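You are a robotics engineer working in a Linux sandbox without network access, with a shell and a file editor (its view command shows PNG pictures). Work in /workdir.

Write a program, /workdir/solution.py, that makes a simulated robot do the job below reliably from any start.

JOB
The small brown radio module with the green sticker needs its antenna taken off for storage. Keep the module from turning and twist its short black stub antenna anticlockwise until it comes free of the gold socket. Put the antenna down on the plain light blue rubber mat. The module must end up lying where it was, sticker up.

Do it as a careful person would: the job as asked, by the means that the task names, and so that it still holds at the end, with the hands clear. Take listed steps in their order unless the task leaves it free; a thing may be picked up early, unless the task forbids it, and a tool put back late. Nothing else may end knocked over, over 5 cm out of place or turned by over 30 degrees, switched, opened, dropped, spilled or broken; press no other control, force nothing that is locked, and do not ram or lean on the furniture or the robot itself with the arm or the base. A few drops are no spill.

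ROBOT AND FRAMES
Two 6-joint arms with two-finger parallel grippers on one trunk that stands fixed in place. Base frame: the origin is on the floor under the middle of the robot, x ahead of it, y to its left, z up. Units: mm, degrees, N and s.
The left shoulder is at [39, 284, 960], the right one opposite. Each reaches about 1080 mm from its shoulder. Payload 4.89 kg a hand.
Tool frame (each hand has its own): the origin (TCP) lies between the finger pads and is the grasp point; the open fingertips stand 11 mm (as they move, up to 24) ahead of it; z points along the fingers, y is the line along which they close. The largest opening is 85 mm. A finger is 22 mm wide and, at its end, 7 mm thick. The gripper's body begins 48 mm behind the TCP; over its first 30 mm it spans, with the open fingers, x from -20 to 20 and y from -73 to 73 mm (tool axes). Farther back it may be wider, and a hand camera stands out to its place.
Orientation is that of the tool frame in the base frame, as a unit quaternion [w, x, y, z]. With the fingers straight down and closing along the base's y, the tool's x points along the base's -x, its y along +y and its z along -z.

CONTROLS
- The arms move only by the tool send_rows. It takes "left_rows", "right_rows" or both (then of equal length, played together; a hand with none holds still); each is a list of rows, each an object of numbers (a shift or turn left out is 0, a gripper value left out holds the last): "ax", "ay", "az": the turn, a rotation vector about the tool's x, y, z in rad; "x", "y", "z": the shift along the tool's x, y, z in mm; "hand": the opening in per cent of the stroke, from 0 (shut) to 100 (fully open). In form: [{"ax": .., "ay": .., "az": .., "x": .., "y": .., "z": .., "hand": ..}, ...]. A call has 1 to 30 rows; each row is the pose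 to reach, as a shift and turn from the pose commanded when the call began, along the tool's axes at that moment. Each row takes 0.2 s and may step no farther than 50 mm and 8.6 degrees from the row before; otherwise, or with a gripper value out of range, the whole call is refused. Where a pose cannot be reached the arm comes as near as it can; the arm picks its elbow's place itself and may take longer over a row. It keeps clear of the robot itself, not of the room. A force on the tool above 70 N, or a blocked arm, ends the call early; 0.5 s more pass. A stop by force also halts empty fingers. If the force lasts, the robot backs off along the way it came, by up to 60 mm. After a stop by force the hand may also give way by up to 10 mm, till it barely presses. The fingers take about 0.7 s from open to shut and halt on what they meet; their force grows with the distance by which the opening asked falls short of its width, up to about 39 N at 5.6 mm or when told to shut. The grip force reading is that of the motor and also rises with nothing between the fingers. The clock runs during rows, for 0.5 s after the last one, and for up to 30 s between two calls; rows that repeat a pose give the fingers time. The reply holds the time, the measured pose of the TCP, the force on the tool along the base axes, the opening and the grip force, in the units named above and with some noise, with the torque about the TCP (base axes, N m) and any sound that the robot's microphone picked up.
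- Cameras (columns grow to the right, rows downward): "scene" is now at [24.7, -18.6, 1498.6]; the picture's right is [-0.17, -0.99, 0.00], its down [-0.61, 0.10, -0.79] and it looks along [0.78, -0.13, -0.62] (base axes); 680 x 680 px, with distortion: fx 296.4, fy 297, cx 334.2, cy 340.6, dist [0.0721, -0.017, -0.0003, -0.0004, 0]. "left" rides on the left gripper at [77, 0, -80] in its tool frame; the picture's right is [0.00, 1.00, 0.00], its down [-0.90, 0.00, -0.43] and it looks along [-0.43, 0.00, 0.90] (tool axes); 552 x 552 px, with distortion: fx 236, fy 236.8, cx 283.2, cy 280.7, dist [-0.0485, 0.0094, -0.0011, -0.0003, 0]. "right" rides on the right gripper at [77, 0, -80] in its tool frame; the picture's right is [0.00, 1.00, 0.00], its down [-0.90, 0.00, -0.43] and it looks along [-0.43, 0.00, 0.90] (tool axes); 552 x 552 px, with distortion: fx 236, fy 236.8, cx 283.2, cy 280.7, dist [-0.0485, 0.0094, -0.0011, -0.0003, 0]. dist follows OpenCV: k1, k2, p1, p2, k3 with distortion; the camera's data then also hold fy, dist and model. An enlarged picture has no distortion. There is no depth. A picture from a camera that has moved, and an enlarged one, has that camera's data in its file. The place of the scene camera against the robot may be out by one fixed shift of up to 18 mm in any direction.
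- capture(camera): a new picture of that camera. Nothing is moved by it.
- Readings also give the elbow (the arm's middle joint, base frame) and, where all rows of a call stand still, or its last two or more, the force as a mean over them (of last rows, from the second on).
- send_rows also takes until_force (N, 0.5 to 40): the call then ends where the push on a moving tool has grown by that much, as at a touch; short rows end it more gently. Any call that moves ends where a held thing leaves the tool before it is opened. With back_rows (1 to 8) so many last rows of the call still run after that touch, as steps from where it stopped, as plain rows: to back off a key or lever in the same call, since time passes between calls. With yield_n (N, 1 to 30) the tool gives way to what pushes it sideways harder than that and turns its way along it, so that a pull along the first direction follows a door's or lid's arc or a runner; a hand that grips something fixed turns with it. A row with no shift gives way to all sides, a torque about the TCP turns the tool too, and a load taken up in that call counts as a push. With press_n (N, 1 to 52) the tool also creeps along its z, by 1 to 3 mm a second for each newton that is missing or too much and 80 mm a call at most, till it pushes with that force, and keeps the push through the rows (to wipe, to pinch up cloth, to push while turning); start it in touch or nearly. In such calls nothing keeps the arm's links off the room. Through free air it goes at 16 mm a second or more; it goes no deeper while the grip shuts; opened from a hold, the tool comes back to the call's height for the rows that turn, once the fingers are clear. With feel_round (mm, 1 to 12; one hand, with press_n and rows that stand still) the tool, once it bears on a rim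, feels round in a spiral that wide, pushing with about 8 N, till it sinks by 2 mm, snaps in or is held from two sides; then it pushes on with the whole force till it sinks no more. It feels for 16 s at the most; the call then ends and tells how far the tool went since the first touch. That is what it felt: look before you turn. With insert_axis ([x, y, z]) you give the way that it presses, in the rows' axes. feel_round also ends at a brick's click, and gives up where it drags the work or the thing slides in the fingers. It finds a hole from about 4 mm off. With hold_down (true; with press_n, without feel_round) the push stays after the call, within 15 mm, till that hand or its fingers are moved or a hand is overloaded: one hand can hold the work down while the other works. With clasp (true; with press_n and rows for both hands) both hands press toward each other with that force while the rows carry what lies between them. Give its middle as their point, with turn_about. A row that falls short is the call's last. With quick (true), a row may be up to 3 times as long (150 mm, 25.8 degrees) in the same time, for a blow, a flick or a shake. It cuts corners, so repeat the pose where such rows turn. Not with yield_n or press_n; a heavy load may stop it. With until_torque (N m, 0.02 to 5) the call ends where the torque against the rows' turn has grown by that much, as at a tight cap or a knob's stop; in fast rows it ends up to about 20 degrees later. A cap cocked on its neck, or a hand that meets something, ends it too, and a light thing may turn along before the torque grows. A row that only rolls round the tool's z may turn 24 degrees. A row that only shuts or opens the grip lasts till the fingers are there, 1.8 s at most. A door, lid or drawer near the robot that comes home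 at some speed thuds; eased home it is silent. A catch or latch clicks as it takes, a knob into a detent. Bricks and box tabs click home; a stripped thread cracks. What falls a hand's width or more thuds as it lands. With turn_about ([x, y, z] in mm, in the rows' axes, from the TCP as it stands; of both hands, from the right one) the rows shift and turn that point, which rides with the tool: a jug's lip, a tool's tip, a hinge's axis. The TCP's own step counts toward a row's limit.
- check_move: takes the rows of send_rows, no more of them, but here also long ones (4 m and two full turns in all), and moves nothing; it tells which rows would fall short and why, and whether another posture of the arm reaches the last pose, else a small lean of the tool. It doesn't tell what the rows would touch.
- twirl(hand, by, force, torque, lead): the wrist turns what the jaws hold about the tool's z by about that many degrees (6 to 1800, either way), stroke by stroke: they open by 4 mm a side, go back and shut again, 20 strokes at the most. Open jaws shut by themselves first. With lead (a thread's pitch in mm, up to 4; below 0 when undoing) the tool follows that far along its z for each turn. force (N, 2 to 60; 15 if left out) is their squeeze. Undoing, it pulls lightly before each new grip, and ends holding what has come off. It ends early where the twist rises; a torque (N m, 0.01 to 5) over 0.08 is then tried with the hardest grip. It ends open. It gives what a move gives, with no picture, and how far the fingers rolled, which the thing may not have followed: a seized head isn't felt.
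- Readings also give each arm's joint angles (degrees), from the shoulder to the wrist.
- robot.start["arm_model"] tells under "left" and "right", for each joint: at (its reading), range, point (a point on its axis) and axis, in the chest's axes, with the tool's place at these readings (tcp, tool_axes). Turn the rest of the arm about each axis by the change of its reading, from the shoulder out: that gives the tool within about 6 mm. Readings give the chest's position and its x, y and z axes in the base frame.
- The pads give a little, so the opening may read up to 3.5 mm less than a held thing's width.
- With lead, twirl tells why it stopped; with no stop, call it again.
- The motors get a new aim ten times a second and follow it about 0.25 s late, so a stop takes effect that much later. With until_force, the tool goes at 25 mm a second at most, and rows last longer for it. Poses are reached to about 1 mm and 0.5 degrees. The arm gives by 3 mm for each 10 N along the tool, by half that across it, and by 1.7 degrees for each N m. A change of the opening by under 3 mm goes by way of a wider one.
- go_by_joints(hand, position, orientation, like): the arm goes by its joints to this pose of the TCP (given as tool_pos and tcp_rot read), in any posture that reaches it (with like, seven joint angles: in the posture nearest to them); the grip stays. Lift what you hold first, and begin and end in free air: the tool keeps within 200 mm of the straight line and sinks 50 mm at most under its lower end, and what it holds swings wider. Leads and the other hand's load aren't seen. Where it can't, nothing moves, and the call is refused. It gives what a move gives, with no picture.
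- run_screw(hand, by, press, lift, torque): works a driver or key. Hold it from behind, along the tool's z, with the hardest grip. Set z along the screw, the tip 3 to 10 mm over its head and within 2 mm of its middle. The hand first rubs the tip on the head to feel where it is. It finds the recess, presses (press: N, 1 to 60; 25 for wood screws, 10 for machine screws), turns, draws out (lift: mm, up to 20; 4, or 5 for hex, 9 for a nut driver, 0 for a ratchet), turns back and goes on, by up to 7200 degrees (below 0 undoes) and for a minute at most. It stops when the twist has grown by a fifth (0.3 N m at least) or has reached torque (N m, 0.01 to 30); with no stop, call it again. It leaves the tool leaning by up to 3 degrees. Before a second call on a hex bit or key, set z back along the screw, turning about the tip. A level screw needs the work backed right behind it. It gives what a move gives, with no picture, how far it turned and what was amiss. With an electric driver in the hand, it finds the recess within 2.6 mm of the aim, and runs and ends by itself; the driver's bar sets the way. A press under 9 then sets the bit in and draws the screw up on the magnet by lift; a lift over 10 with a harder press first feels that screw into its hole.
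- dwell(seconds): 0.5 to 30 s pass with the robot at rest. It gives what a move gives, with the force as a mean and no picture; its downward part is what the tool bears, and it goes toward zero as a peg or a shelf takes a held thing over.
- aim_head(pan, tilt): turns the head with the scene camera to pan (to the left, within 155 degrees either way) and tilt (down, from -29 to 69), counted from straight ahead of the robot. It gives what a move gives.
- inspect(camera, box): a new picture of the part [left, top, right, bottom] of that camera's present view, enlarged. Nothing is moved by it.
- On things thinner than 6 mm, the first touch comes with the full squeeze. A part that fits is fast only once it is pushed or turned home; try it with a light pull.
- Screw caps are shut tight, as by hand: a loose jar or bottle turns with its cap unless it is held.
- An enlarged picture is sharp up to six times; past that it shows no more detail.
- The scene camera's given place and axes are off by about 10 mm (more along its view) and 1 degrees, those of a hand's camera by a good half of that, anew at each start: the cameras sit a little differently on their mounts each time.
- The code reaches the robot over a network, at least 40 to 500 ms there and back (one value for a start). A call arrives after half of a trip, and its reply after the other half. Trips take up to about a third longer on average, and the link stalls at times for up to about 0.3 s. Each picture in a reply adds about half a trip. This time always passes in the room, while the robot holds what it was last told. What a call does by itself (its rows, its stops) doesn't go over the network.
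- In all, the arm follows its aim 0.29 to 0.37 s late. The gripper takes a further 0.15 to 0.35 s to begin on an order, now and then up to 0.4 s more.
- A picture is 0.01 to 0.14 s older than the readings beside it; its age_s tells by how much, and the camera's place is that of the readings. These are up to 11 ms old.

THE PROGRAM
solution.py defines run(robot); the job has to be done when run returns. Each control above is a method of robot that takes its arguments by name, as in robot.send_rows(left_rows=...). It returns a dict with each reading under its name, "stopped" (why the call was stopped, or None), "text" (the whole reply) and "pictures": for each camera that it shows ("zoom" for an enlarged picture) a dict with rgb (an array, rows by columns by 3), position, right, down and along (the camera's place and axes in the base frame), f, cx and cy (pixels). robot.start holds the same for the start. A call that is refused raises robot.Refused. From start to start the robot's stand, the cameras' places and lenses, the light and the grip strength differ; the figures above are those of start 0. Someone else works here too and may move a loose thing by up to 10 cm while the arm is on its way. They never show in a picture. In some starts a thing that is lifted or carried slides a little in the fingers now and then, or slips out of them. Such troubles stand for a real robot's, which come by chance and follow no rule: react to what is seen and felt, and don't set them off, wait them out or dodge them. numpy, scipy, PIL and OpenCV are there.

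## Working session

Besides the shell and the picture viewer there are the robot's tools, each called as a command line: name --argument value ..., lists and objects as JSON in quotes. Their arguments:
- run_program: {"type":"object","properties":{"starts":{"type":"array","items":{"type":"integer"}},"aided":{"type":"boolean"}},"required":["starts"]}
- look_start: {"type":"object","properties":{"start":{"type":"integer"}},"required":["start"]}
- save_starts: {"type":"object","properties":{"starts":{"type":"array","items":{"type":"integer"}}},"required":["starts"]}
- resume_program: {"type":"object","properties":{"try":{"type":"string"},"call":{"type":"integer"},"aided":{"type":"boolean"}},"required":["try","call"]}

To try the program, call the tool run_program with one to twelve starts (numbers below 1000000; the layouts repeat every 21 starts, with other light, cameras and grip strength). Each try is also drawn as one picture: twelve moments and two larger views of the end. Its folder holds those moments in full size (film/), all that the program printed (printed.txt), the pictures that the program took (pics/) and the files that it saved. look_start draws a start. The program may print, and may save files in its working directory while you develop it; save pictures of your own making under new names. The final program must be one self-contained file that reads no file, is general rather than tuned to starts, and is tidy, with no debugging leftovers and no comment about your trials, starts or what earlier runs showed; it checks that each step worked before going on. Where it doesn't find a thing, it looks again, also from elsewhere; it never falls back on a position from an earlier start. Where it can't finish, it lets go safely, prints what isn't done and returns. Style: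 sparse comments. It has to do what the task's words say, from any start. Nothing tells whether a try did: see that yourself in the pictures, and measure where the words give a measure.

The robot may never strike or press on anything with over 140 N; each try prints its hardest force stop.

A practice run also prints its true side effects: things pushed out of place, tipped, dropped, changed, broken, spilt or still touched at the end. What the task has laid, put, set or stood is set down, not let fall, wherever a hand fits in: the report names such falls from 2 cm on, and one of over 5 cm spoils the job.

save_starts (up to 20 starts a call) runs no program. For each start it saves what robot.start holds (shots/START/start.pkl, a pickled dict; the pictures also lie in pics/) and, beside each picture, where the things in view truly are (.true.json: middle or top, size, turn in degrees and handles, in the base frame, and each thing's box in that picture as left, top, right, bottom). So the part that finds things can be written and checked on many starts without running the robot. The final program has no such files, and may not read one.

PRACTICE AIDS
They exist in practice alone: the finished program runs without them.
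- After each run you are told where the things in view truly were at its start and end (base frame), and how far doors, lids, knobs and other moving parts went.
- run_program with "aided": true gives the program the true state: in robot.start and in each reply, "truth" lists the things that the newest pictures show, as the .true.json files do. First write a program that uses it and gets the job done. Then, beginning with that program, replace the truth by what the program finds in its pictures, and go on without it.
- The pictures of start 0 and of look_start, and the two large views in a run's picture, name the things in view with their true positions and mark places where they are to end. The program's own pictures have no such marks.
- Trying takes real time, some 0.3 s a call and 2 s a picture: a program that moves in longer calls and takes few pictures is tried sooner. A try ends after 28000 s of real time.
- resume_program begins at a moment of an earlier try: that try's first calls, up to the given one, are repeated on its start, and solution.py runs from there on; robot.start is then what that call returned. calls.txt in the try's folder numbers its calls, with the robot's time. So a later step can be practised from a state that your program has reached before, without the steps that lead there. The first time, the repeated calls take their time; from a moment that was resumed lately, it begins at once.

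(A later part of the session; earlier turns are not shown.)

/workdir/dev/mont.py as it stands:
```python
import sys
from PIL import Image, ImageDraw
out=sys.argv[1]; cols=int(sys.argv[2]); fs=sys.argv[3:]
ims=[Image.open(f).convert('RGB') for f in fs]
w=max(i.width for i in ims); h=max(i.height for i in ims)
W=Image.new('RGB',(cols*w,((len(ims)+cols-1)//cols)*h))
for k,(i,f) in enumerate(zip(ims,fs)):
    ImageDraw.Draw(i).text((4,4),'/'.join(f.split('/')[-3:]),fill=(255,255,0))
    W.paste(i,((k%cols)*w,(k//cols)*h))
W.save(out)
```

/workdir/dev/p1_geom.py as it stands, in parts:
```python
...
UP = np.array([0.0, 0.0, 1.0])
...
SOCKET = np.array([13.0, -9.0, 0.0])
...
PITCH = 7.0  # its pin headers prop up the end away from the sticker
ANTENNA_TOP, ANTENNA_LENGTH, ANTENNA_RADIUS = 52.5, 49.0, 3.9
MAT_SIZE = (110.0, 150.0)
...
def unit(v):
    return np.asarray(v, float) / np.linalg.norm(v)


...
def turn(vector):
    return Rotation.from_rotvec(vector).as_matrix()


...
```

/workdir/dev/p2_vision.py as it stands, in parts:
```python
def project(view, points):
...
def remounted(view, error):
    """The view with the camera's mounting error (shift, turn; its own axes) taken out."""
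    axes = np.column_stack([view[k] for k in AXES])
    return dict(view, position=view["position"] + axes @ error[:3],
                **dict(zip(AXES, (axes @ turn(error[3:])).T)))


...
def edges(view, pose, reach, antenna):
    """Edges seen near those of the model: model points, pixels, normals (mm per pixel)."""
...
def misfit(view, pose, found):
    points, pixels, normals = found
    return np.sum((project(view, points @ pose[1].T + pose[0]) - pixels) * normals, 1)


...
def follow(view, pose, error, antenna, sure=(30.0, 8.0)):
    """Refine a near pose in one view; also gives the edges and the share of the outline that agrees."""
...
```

```bash
cd /workdir && cat dev/base.py dev/test_fit.py dev/ik.py solution.py
```

```text
import math
import numpy as np
import cv2
from scipy.spatial.transform import Rotation as Rot

def unit(v):
    v = np.asarray(v, float)
    return v / np.linalg.norm(v)

def frame(z, x):
    z = unit(z); x = np.asarray(x, float); x = unit(x - z * (x @ z))
    return np.column_stack([x, np.cross(z, x), z])

def qmat(q):
    return Rot.from_quat([q[1], q[2], q[3], q[0]]).as_matrix()

class Arms:
    def __init__(s, robot):
        s.r = robot; s.last = robot.start
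        s.cmd = {h: s.pose(h) for h in ('left', 'right')}
    def pose(s, h):
        return np.array(s.last[h + '_tool_pos'], float), qmat(s.last[h + '_tcp_rot'])
    def rows(s, h, p, R, n, hand=None):
        p0, R0 = s.cmd[h]
        d = R0.T @ (np.asarray(p) - p0); w = Rot.from_matrix(R0.T @ R).as_rotvec()
        out = []
        for i in range(1, n + 1):
            t = i / n
            r = dict(x=d[0]*t, y=d[1]*t, z=d[2]*t, ax=w[0]*t, ay=w[1]*t, az=w[2]*t)
            if hand is not None: r['hand'] = hand
            out.append({k: float(v) for k, v in r.items()})
        return out
    def move(s, h, p, R=None, hand=None, step=40, hold=1, **kw):
        p0, R0 = s.cmd[h]
        if R is None: R = R0
        ang = np.degrees(Rot.from_matrix(R0.T @ R).magnitude())
        n = max(1, math.ceil(np.linalg.norm(p - p0) / step), math.ceil(ang / 8))
        if n + hold > 30:
            Rm = R0 @ Rot.from_rotvec(Rot.from_matrix(R0.T @ R).as_rotvec() / 2).as_matrix()
            s.move(h, (p0 + np.asarray(p)) / 2, Rm, hand, step, 0, **kw)
            return s.move(h, p, R, hand, step, hold, **kw)
        rows = s.rows(h, p, R, n, hand); rows += [rows[-1]] * hold
        s.last = s.r.send_rows(**{h + '_rows': rows}, **kw)
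        s.cmd[h] = (np.array(p, float), R)
        if s.last['stopped']:
            print('stopped', s.last['stopped']); s.cmd[h] = s.pose(h)
        return s.last

def project(c, P):
    d = np.asarray(P, float) - c['position']
    x = d @ c['right'] / (d @ c['along']); y = d @ c['down'] / (d @ c['along'])
    if 'dist' in c and c['dist'] is not None:
        k1, k2, p1, p2, k3 = c['dist']; r2 = x*x + y*y
        k = 1 + k1*r2 + k2*r2**2 + k3*r2**3
        x, y = x*k + 2*p1*x*y + p2*(r2 + 2*x*x), y*k + p1*(r2 + 2*y*y) + 2*p2*x*y
    return np.stack([c['cx'] + c['f']*x, c['cy'] + c.get('fy', c['f'])*y], -1)
import pickle, time, sys
exec(open('dev/p1_geom.py').read()); exec(open('dev/p2_vision.py').read())
np.set_printoptions(precision=2,suppress=True,linewidth=200)
ALL=[]
for s in range(1,13):
    V=pickle.load(open(f'runs/013_start{s}/views.pkl','rb'))
    M=np.array(V[0][4]['radio module']['centre']); N=np.array(V[0][4]['stub antenna']['centre'])
    views=[];found=[];t=time.time();poses=[]
    for i in range(4):
        r=find_module(V[i][1],np.r_[M[:2]+[20,10],803],np.zeros(6))
        if r is None: print('fail',s,i); continue
        views.append(V[i][1]);found.append(r[1]);poses.append(r[0])
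    pose,err=fit(views,found,poses[0],np.zeros(6),True)
    res=[misfit(remounted(v,err),pose,f) for v,f in zip(views,found)]
    print(s,'pos',pose[0]-M,'rpy',np.degrees(Rotation.from_matrix(pose[1]).as_rotvec()),'ant',pose[0]+pose[1]@(SOCKET+UP*(ANTENNA_TOP-24.5))-N,'err',err[:3],np.degrees(err[3:]),'med',np.array([np.median(abs(r)) for r in res]),[len(r) for r in res],round(time.time()-t,1))
    for i in (5,6):
        p,f,sh=follow(V[i][1],(pose[0]+[1.5,-1,0.5],pose[1]@turn([0,0.02,0.02])),err,True)
        print('     ',i,round(sh,2),p[0]-pose[0],np.degrees(turn_between(pose[1],p[1])),'top',(p[0]+p[1]@(SOCKET+UP*45))-(pose[0]+pose[1]@(SOCKET+UP*45)))
    ALL.append((views,found,pose,err))
pickle.dump(ALL,open('dev/all.pkl','wb'))
import sys, pickle
sys.path.insert(0,'dev')
from base import *
from scipy.optimize import least_squares
st=pickle.load(open('shots/0/start.pkl','rb'))
def fk(h,q):
    m=st['arm_model'][h]; R=np.eye(3); t=np.array(st['chest position']); pts=[]
    for a,p,d in zip(m['axis'],m['point'],np.radians(q-np.array(m['at']))):
        pts.append(R@p+t)
        S=Rot.from_rotvec(np.array(a)*d).as_matrix()
        t=t+R@(p-S@p); R=R@S
    return R@m['tcp']+t, R@np.array(m['tool_axes']).T, np.array(pts)
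def ik(h,p,R,q0=None):
    q0=np.array(st['arm_model'][h]['at']) if q0 is None else np.array(q0,float)
    def f(q):
        a,b,_=fk(h,q); return np.r_[a-p,200*Rot.from_matrix(b.T@R).as_rotvec(),1e-3*(q-q0)]
    s=least_squares(f,q0); return s.x,np.linalg.norm(s.fun[:6]),fk(h,s.x)[2]
if __name__=='__main__':
    np.set_printoptions(precision=0,suppress=True,linewidth=200)
    for spot in ([935,-160],[950,-185],[935,-110],[885,-60]):
      for th in (30,40):
        for az in (-10,-20,-30,-45):
            u=np.array([np.cos(np.radians(az)),np.sin(np.radians(az)),0]); t=np.radians(th)
            R=frame(u*np.cos(t)-[0,0,np.sin(t)],[0,0,1])
            p=np.array([*spot,806])+24*u-51*R[:,2]
            q,e,pts=ik('left',p,R,[20,60,0,40,130,90,-150])
            print(spot,th,az,q,round(e,1),pts[4],pts[5])
import math
import numpy as np
import cv2
from scipy.spatial.transform import Rotation as Rot

def unit(v):
    v = np.asarray(v, float)
    return v / np.linalg.norm(v)

def frame(z, x):
    z = unit(z); x = np.asarray(x, float); x = unit(x - z * (x @ z))
    return np.column_stack([x, np.cross(z, x), z])

def qmat(q):
    return Rot.from_quat([q[1], q[2], q[3], q[0]]).as_matrix()

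class Arms:
    def __init__(s, robot):
        s.r = robot; s.last = robot.start
        s.cmd = {h: s.pose(h) for h in ('left', 'right')}
    def pose(s, h):
        return np.array(s.last[h + '_tool_pos'], float), qmat(s.last[h + '_tcp_rot'])
    def rows(s, h, p, R, n, hand=None):
        p0, R0 = s.cmd[h]
        d = R0.T @ (np.asarray(p) - p0); w = Rot.from_matrix(R0.T @ R).as_rotvec()
        out = []
        for i in range(1, n + 1):
            t = i / n
            r = dict(x=d[0]*t, y=d[1]*t, z=d[2]*t, ax=w[0]*t, ay=w[1]*t, az=w[2]*t)
            if hand is not None: r['hand'] = hand
            out.append({k: float(v) for k, v in r.items()})
        return out
    def move(s, h, p, R=None, hand=None, step=40, hold=1, **kw):
        p0, R0 = s.cmd[h]
        if R is None: R = R0
        ang = np.degrees(Rot.from_matrix(R0.T @ R).magnitude())
        n = max(1, math.ceil(np.linalg.norm(p - p0) / step), math.ceil(ang / 8))
        if n + hold > 30:
            Rm = R0 @ Rot.from_rotvec(Rot.from_matrix(R0.T @ R).as_rotvec() / 2).as_matrix()
            s.move(h, (p0 + np.asarray(p)) / 2, Rm, hand, step, 0, **kw)
            return s.move(h, p, R, hand, step, hold, **kw)
        rows = s.rows(h, p, R, n, hand); rows += [rows[-1]] * hold
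        s.last = s.r.send_rows(**{h + '_rows': rows}, **kw)
        s.cmd[h] = (np.array(p, float), R)
        if s.last['stopped']:
            print('stopped', s.last['stopped']); s.cmd[h] = s.pose(h)
        return s.last

def project(c, P):
    d = np.asarray(P, float) - c['position']
    x = d @ c['right'] / (d @ c['along']); y = d @ c['down'] / (d @ c['along'])
    if 'dist' in c and c['dist'] is not None:
        k1, k2, p1, p2, k3 = c['dist']; r2 = x*x + y*y
        k = 1 + k1*r2 + k2*r2**2 + k3*r2**3
        x, y = x*k + 2*p1*x*y + p2*(r2 + 2*x*x), y*k + p1*(r2 + 2*y*y) + 2*p2*x*y
    return np.stack([c['cx'] + c['f']*x, c['cy'] + c.get('fy', c['f'])*y], -1)

def run(robot):
    import pickle
    A = Arms(robot)
    T = {}
    def note(r):
        for t in r.get('truth', []):
            if t['name'] in T and T[t['name']]['centre'] != t['centre']: print('MOVED', r.get('time'), t, T[t['name']])
            T[t['name']] = t
    note(robot.start)
    mount = {}
    for h in ('left', 'right'):
        p, R = A.pose(h); c = robot.start['pictures'][h]
        mount[h] = dict(c, **{k: R.T @ c[k] for k in ('right', 'down', 'along')}, position=R.T @ (c['position'] - p))
    out = []
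    def look(h, tgt, half):
        p, R = A.pose(h); m = mount[h]
        c = dict(m, **{k: R @ m[k] for k in ('right', 'down', 'along')}, position=R @ m['position'] + p)
        u, v = project(c, tgt); w = half * c['f'] / ((tgt - c['position']) @ c['along'])
        r = robot.inspect(camera=h, box=[int(u-w), int(v-w), int(u+w), int(v+w)]); note(r)
        out.append((h, r['pictures']['zoom'], p, R, dict(T)))
    M = lambda: np.array(T['radio module']['centre'])
    def az(a): return [np.cos(np.radians(a)), np.sin(np.radians(a)), 0]
    note(A.move('left', M() + [0,0,125], frame([0,0,-1], az(180)), hold=2))
    look('left', M() + [5,0,10], 65)
    note(A.move('left', M() + [0,0,110], frame([0,0,-1], az(90)), hold=2))
    look('left', M() + [5,0,10], 55)
    note(A.move('left', M() + [20,0,110], frame([-0.12,0,-1], az(5)), hold=2))
    look('left', M() + [5,0,10], 55)
    note(A.move('left', M() + [10,45,95], frame([0,-0.4,-0.9], az(90)), hold=2))
    look('left', M() + [5,0,15], 55)
    note(A.move('right', M() + [70,-265,130], frame([0.2,0,-1], az(180)), hold=2))
    look('right', M() + [160,-265,0], 130)
    th = np.radians(45)
    RR = frame([np.cos(th), 0, -np.sin(th)], [-1, 0, 0])
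    note(A.move('right', M() + [-45,-60,70], RR, hand=55))
    note(A.move('right', M() + [-32,0,22], RR, step=20, hand=55, hold=2))
    look('left', M() + [5,0,15], 55)
    note(A.move('left', M() + [24,-9,95], frame([-0.12,0,-1], az(5)), hand=25, hold=2))
    look('left', M() + [5,0,15], 55)
    pickle.dump(out, open('views.pkl', 'wb'))
```

```bash
cd /workdir && ls runs/013_start3/pics && cat shots/0/pics/*scene.true.json | head -c 3000; python3 dev/mont.py /tmp/m.png 3 $(ls runs/013_start3/pics/*zoom*.png | sed -n '1,4p;6,7p')
```

```text
000_left.json
000_left.png
000_right.json
000_right.png
000_scene.json
000_scene.png
002_zoom.json
002_zoom.png
005_zoom.json
005_zoom.png
007_zoom.json
007_zoom.png
010_zoom.json
010_zoom.png
012_zoom.json
012_zoom.png
016_zoom.json
016_zoom.png
019_zoom.json
019_zoom.png
{"time_s": 0.0, "things": [{"name": "radio module", "centre": [791.0, 80.0, 805.0], "size": [66.0, 31.0, 9.0], "yaw": 0.0, "tilt": 7, "foot_top_z": [796.0, 813.0], "box": [261, 362, 271, 375]}, {"name": "stub antenna", "centre": [807.0, 71.0, 832.0], "size": [8.0, 8.0, 49.0], "yaw": 0.0, "tilt": 7, "foot_top_z": [807.0, 857.0], "box": [266, 351, 270, 365]}, {"name": "blue repair board", "centre": [790.0, -400.0, 801.0], "size": [70.0, 50.0, 3.0], "yaw": -90.0, "tilt": 0, "foot_top_z": [800.0, 803.0], "box": [395, 348, 419, 358]}, {"name": "flux pen", "centre": [876.0, -186.0, 806.0], "size": [121.0, 13.0, 11.0], "yaw": -88.0, "tilt": 0, "foot_top_z": [800.0, 811.0], "box": [325, 340, 355, 347]}, {"name": "coin cell marked C", "centre": [915.0, 428.0, 802.0], "size": [20.0, 20.0, 3.0], "yaw": 30.0, "tilt": 0, "foot_top_z": [800.0, 803.0], "box": [158, 354, 165, 359]}]}
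```

View /tmp/m.png

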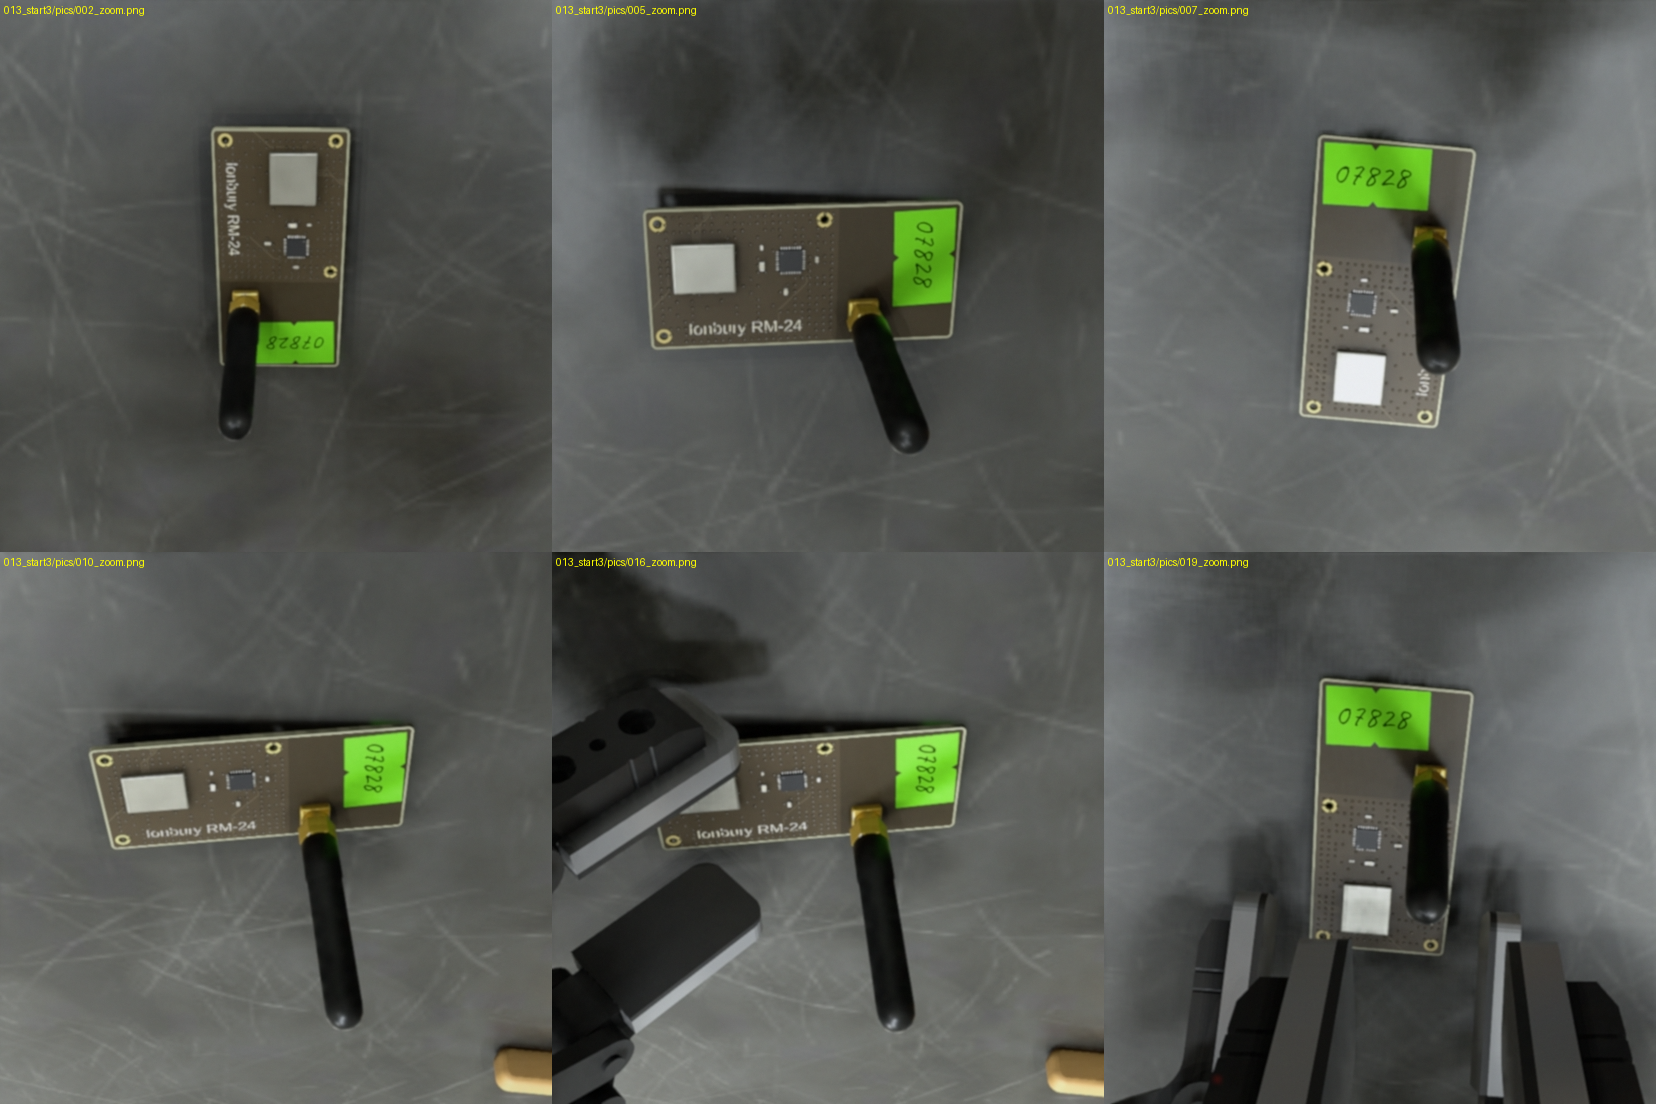

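```bash
cd /workdir && cat > dev/refine.py <<'EOF'
import pickle, time, sys
exec(open('dev/p1_geom.py').read()); exec(open('dev/p2_vision.py').read())
from scipy.sparse import lil_matrix
np.set_printoptions(precision=2,suppress=True,linewidth=200)
ALL=pickle.load(open('dev/all.pkl','rb'))
for it in range(3):
    data=[]
    for views,found,pose,err in ALL:
        F=[]
        for v in views:
            p,f,sh=follow(v,pose,err,True)
            f=edges(remounted(v,err),p,0.8,True)
            pts=f[0]; B=np.zeros((len(pts),3,22))
            ant=pts[:,2]>1
            for k,poly in enumerate((RIM,STICKER)):
                for e,(a,b) in enumerate(zip(poly,np.roll(poly,-1,0))):
                    al=unit(b-a); n=np.array([al[1],-al[0]]); L=np.linalg.norm(b-a)
                    m=(~ant)&(np.abs((pts[:,:2]-a)@n)<1e-6)
                    s=((pts[m,:2]-a)@al)/L
                    if k==0:
                        B[m,:2,e%2]=n
                    else:
                        B[m,:2,2+2*e]=n*(1-s[:,None]); B[m,:2,3+2*e]=n*s[:,None]; B[m,2,10]=1
            B[ant,0,11]=1;B[ant,1,12]=1
            rad=(pts[ant,:2]-SOCKET[:2])/ANTENNA_RADIUS
            B[ant,:2,13]=rad; B[ant,:2,14]=rad*((pts[ant,2:]-36)/12)
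            B[ant,0,15]=(pts[ant,2]-36)/12;B[ant,1,16]=(pts[ant,2]-36)/12
            F.append((f,B))
        data.append((views,F,pose,err))
    def state(x,i):
        y=x[22+12*i:34+12*i]; _,_,pose,err=data[i]
        return (pose[0]+y[:3],pose[1]@turn(np.radians(y[3:6]))), err+np.r_[y[6:9],np.radians(y[9:])]
    def res(x):
        out=[]
        for i,(views,F,_,_) in enumerate(data):
            pose,err=state(x,i)
            out.append(np.concatenate([misfit(remounted(v,err),pose,(f[0]+B@x[:22],f[1],f[2])) for v,(f,B) in zip(views,F)]))
        return out
    x=np.zeros(22+12*len(data)); r=res(x); S=lil_matrix((sum(map(len,r))+22,len(x))); o=0
    for i,a in enumerate(r):
        S[o:o+len(a),:22]=1; S[o:o+len(a),22+12*i:34+12*i]=1; o+=len(a)
    S[o:,:22]=1
    w=np.full(22,0.05); w[[15,16]]=100 if len(sys.argv)>1 else .05
    f=lambda x:np.concatenate(res(x)+[w*x[:22]])
    for k in range(12):
        r0=f(x); J=np.zeros((len(r0),len(x)))
        for j in range(22):
            d=x.copy(); d[j]+=1e-4; J[:,j]=(f(d)-r0)/1e-4
        for j in range(12):
            d=x.copy(); d[22+j::12]+=1e-4; g=(f(d)-r0)/1e-4; o=0
            for i,a in enumerate(r):
                J[o:o+len(a),22+12*i+j]=g[o:o+len(a)]; o+=len(a)
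        W=1/(1+(r0/0.15)**2); W[-22:]=1
        x-=np.linalg.solve(J.T@(W[:,None]*J)+1e-4*np.eye(len(x)),J.T@(W*r0))
    print(it,x[:17],'median',np.median(np.abs(f(x))))
    RIM=RIM+np.sign(RIM)*[x[1],x[0]]
    lines=[]
    for e,(a,b) in enumerate(zip(STICKER,np.roll(STICKER,-1,0))):
        al=unit(b-a); n=np.array([al[1],-al[0]]); lines.append((a+n*x[2+2*e],b+n*x[3+2*e]))
    new=[]
    for e in range(4):
        (a,b),(c,d)=lines[e-1],lines[e]; t=np.linalg.solve(np.column_stack([b-a,c-d]),c-a); new.append(a+t[0]*(b-a))
    STICKER=np.array(new); SOCKET=SOCKET+[x[11],x[12],0]; ANTENNA_RADIUS+=x[13]
    print(RIM[2],STICKER.ravel(),SOCKET,ANTENNA_RADIUS)
    ALL=[(d[0],None,*state(x,i)) for i,d in enumerate(data)]
for s,(v,_,pose,err) in enumerate(ALL,1):
    V=pickle.load(open(f'runs/013_start{s}/views.pkl','rb'))
    M=np.array(V[0][4]['radio module']['centre']); N=np.array(V[0][4]['stub antenna']['centre'])
    print(s,pose[0]-M,np.degrees(Rotation.from_matrix(pose[1]).as_rotvec()),pose[0]+pose[1]@(SOCKET+UP*28)-N,err[:3],np.degrees(err[3:]))
EOF
python3 dev/refine.py
```

```text
0 [ 0.3  -0.08 -0.9   0.85  0.44  0.32  0.57  0.27  0.65  0.56  0.07 -0.35  0.48 -0.31 -0.03  0.    0.06] median 0.04438393940781965
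[32.32 15.2 ] [18.91 -5.28 32.36 -7.74 31.81 14.78 18.34 14.24] [12.65 -8.52  0.  ] 3.5924825054853757
1 [ 0.01  0.02 -0.23  0.2   0.04  0.05  0.02  0.    0.04  0.    0.05 -0.02  0.   -0.01 -0.02 -0.    0.05] median 0.04480500294656719
[32.34 15.21] [18.9  -5.05 32.41 -7.95 31.85 14.8  18.3  14.24] [12.64 -8.52  0.  ] 3.5832026446858616
2 [-0.   -0.   -0.02 -0.01 -0.    0.   -0.   -0.    0.01  0.01  0.05  0.    0.    0.   -0.01 -0.    0.05] median 0.04571215847508489
[32.34 15.21] [18.89 -5.03 32.4  -7.94 31.85 14.8  18.29 14.24] [12.64 -8.52  0.  ] 3.583444930818063
1 [ 0.17 -0.54 -1.03] [ 0.21  6.77 -0.77] [-0.09 -0.35 -1.74] [ 1.64 -4.29 -2.1 ] [ 0.15 -0.99  0.48]
2 [ 0.54  0.36 -1.17] [ 0.36  6.96 -0.51] [ 0.4   0.55 -1.96] [ 3.13 -5.54 -3.65] [-0.02 -0.7   0.18]
3 [-0.11 -1.08  0.01] [0.26 6.91 0.08] [-0.18 -0.7  -0.76] [ 1.59 -3.31 -1.29] [-0.13 -0.76 -0.77]
4 [-1.15  0.78 -1.26] [ 0.25  6.88 -0.06] [-1.26  1.13 -2.01] [ 5.04 -5.14 -0.9 ] [-0.25  0.29 -0.42]
5 [-1.75 -0.22 -0.58] [0.21 6.99 0.2 ] [-1.77  0.21 -1.36] [-3.52 -0.59 -0.47] [-0.18 -0.11 -0.18]
6 [-1.08 -0.64 -0.4 ] [0.2  6.87 0.02] [-1.18 -0.24 -1.14] [ 0.5   2.62 -5.88] [-0.2  -0.08  0.24]
7 [-0.86 -1.13 -0.36] [0.18 6.92 0.39] [-0.88 -0.63 -1.11] [ 0.46 -3.56  6.09] [ 0.21 -0.06 -0.44]
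8 [-1.34  0.15 -1.09] [0.24 7.02 0.35] [-1.33  0.6  -1.88] [2.21 2.57 7.55] [-0.    0.39 -0.2 ]
9 [ 0.48  0.25 -0.53] [0.17 6.96 0.69] [ 0.52  0.82 -1.3 ] [-0.64 -0.96  9.09] [-0.07 -0.05 -0.16]
10 [-1.19  0.62 -0.78] [ 0.14  6.95 -0.45] [-1.33  0.92 -1.53] [ 6.84  0.85 -2.84] [ 0.34 -0.26  0.03]
11 [-1.5 -0.6 -0.2] [ 0.17  6.89 -0.42] [-1.65 -0.3  -0.94] [ 0.28  0.15 -7.77] [ 0.14 -0.19 -0.09]
12 [ 0.32  0.06 -0.69] [ 0.16  6.84 -0.21] [ 0.17  0.41 -1.42] [-1.6   3.56 10.77] [-0.11 -0.21  0.56]
```

```bash
cd /workdir && cat > dev/rect.py <<'EOF'
import pickle
exec(open('dev/p1_geom.py').read()); exec(open('dev/p2_vision.py').read())
ALL=pickle.load(open('dev/all.pkl','rb'))
ims=[]
for views,found,pose,err in ALL:
    v=remounted(views[1],err)
    X,Y=np.meshgrid(np.arange(-36,36,0.15),np.arange(19,-19,-0.15))
    P=np.stack([X,Y,0*X],-1)@pose[1].T+pose[0]
    m=project(v,P).astype(np.float32)
    ims.append(cv2.remap(v['rgb'],m[...,0],m[...,1],cv2.INTER_LINEAR))
cv2.imwrite('/tmp/m.png',np.vstack([np.hstack(ims[i:i+3]) for i in range(0,12,3)])[...,::-1])
EOF
python3 dev/rect.py
```

```text
(no output)
```

View /tmp/m.png

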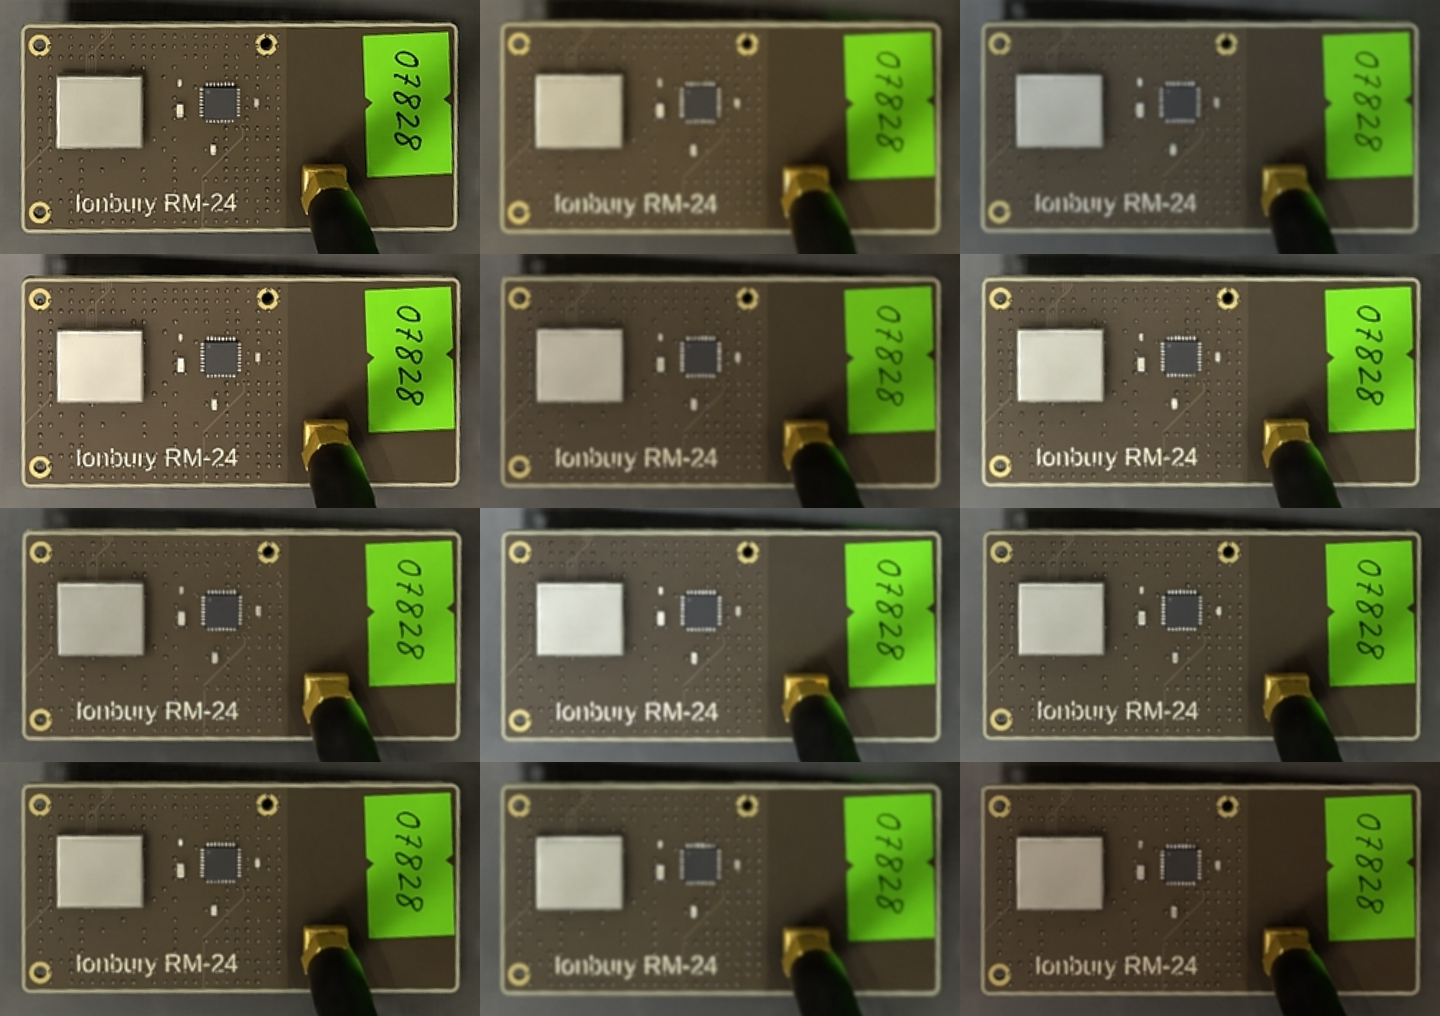

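```bash
cd /workdir && python3 - <<'EOF'
import re
s=open('dev/p1_geom.py').read()
s=re.sub(r'RIM = .*','RIM = np.array([[-32.35, -15.2], [32.35, -15.2], [32.35, 15.2], [-32.35, 15.2]])',s)
s=re.sub(r'STICKER = .*','STICKER = np.array([[19.0, -7.6], [32.3, -7.1], [31.8, 14.7], [18.3, 14.2]])',s)
s=re.sub(r'SOCKET = .*','SOCKET = np.array([12.65, -8.5, 0.0])',s)
s=s.replace('52.5, 49.0, 3.9','52.5, 49.0, 3.6')
open('dev/p1_geom.py','w').write(s)
EOF
python3 dev/refine.py
```

```text
0 [ 0.01  0.    0.26  0.18  0.1   0.06  0.1   0.05 -0.01  0.05  0.08 -0.01 -0.05 -0.02 -0.02 -0.    0.04] median 0.04571177655901015
[32.35 15.21] [18.96 -7.86 32.4  -7.28 31.85 14.81 18.3  14.25] [12.64 -8.55  0.  ] 3.583438661008893
1 [-0.    0.    0.01  0.01  0.    0.01  0.    0.01 -0.    0.01  0.08  0.   -0.01  0.   -0.01 -0.    0.04] median 0.04534234824480263
[32.35 15.21] [18.95 -7.87 32.4  -7.29 31.86 14.81 18.31 14.25] [12.65 -8.56  0.  ] 3.5851865519159434
2 [-0.   -0.    0.   -0.   -0.   -0.   -0.    0.    0.   -0.    0.08 -0.   -0.   -0.   -0.01 -0.    0.04] median 0.045648807232170956
[32.35 15.21] [18.96 -7.88 32.4  -7.29 31.86 14.8  18.3  14.25] [12.65 -8.56  0.  ] 3.584920454944025
1 [ 0.18 -0.54 -0.98] [ 0.18  6.77 -0.69] [-0.07 -0.35 -1.69] [ 1.51 -4.31 -2.2 ] [ 0.14 -0.96  0.43]
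2 [ 0.54  0.36 -1.15] [ 0.29  6.96 -0.49] [ 0.41  0.54 -1.93] [ 3.09 -5.58 -3.73] [-0.03 -0.69  0.16]
3 [-0.11 -1.08  0.05] [0.19 6.92 0.14] [-0.16 -0.7  -0.71] [ 1.47 -3.37 -1.37] [-0.16 -0.72 -0.83]
4 [-1.15  0.79 -1.23] [0.21 6.88 0.01] [-1.24  1.13 -1.98] [ 4.93 -5.18 -1.01] [-0.27  0.32 -0.46]
5 [-1.75 -0.22 -0.55] [0.15 6.99 0.23] [-1.76  0.2  -1.32] [-3.58 -0.63 -0.56] [-0.2  -0.09 -0.2 ]
6 [-1.08 -0.63 -0.35] [0.14 6.88 0.08] [-1.16 -0.24 -1.09] [ 0.4   2.56 -5.98] [-0.23 -0.05  0.2 ]
7 [-0.86 -1.12 -0.33] [0.12 6.92 0.44] [-0.87 -0.63 -1.08] [ 0.39 -3.57  6.01] [ 0.2  -0.04 -0.47]
8 [-1.34  0.15 -1.05] [0.18 7.02 0.37] [-1.31  0.6  -1.84] [2.18 2.56 7.46] [-0.01  0.4  -0.22]
9 [ 0.48  0.25 -0.5 ] [0.12 6.97 0.74] [ 0.54  0.82 -1.26] [-0.71 -1.    9.01] [-0.09 -0.03 -0.2 ]
10 [-1.2   0.62 -0.73] [ 0.09  6.95 -0.38] [-1.31  0.93 -1.47] [ 6.7   0.85 -2.98] [ 0.33 -0.22 -0.03]
11 [-1.5 -0.6 -0.2] [ 0.09  6.89 -0.42] [-1.65 -0.31 -0.93] [ 0.25  0.07 -7.83] [ 0.12 -0.18 -0.1 ]
12 [ 0.32  0.06 -0.66] [ 0.1   6.84 -0.16] [ 0.18  0.41 -1.38] [-1.68  3.52 10.71] [-0.13 -0.18  0.53]
```

```bash
cd /workdir && ls runs/005_start1/pics runs/012_start0/pics; python3 - <<'EOF'
import pickle
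st=pickle.load(open('shots/0/start.pkl','rb'))
print(st.keys())
print(st['arm_model']['left']['range'], st['arm_model']['right']['range'])
print({k:(v if k!='rgb' else v.shape) for k,v in st['pictures']['left'].items()})
EOF
tail -30 runs/012_start0/calls.txt | cut -c1-250
```

```text
runs/005_start1/pics:
000_left.json
000_left.png
000_right.json
000_right.png
000_scene.json
000_scene.png
005_scene.json
005_scene.png
006_zoom.json
006_zoom.png
007_zoom.json
007_zoom.png
009_scene.json
009_scene.png
010_zoom.json
010_zoom.png
011_zoom.json
011_zoom.png
013_scene.json
013_scene.png
014_zoom.json
014_zoom.png
015_zoom.json
015_zoom.png

runs/012_start0/pics:
110_left.json
110_left.png
111_zoom.json
111_zoom.png
115_right.json
115_right.png
116_zoom.json
116_zoom.png
123_left.json
123_left.png
124_zoom.json
124_zoom.png
125_right.json
125_right.png
126_zoom.json
126_zoom.png
dict_keys(['stopped', 'text', 'time', 'left_tool_pos', 'left_tcp_rot', 'left_wrist_force', 'left_wrist_torque', 'left_width', 'left_finger_force', 'left_joint angles', 'left_elbow', 'right_tool_pos', 'right_tcp_rot', 'right_wrist_force', 'right_wrist_torque', 'right_width', 'right_finger_force', 'right_joint angles', 'right_elbow', 'chest position', 'chest axes', 'head pan, tilt', 'pictures', 'arm_model'])
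[[-170.0, 170.0], [-95.0, 112.0], [0.0, 0.0], [2.0, 164.0], [-66.0, 273.0], [-170.0, 170.0], [-175.0, 175.0]] [[-170.0, 170.0], [-95.0, 112.0], [0.0, 0.0], [2.0, 164.0], [-66.0, 273.0], [-170.0, 170.0], [-175.0, 175.0]]
{'position': array([ 557.9,  196.9, 1140.9]), 'right': array([4.e-04, 1.e+00, 1.e-04]), 'down': array([ 9.030e-01, -4.000e-04,  4.296e-01]), 'along': array([ 0.4296, -0.    , -0.903 ]), 'f': 236.0, 'cx': 283.2, 'cy': 280.7, 'fy': 236.8, 'dist': array([-0.0485,  0.0094, -0.0011, -0.0003,  0.    ]), 'model': 'radial', 'age_s': 0.017, 'rgb': (552, 552, 3)}
68 147.7 s send_rows
69 149.6 s send_rows
70 151.4 s send_rows
71 153.5 s send_rows
72 156.0 s send_rows
73 158.3 s send_rows
74 160.8 s send_rows
75 162.7 s send_rows
76 164.5 s send_rows
77 166.4 s send_rows
78 168.7 s send_rows
79 170.8 s send_rows
80 174.2 s send_rows
81 178.5 s send_rows
82 178.9 s capture
83 179.5 s inspect
84 181.2 s send_rows
85 183.4 s send_rows
86 183.8 s capture
87 184.4 s inspect
88 187.1 s send_rows
89 188.9 s dwell
90 190.8 s dwell
91 192.7 s dwell
92 194.4 s send_rows
93 194.8 s capture
94 195.3 s inspect
95 195.9 s capture
96 196.5 s inspect
97 207.5 s dwell
```

```bash
cd /workdir && python3 dev/mont.py /tmp/m.png 3 runs/005_start1/pics/005_scene.png runs/005_start1/pics/006_zoom.png runs/005_start1/pics/007_zoom.png runs/013_start3/pics/012_zoom.png runs/012_start0/pics/123_left.png runs/012_start0/pics/110_left.png
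```

```text
(no output)
```

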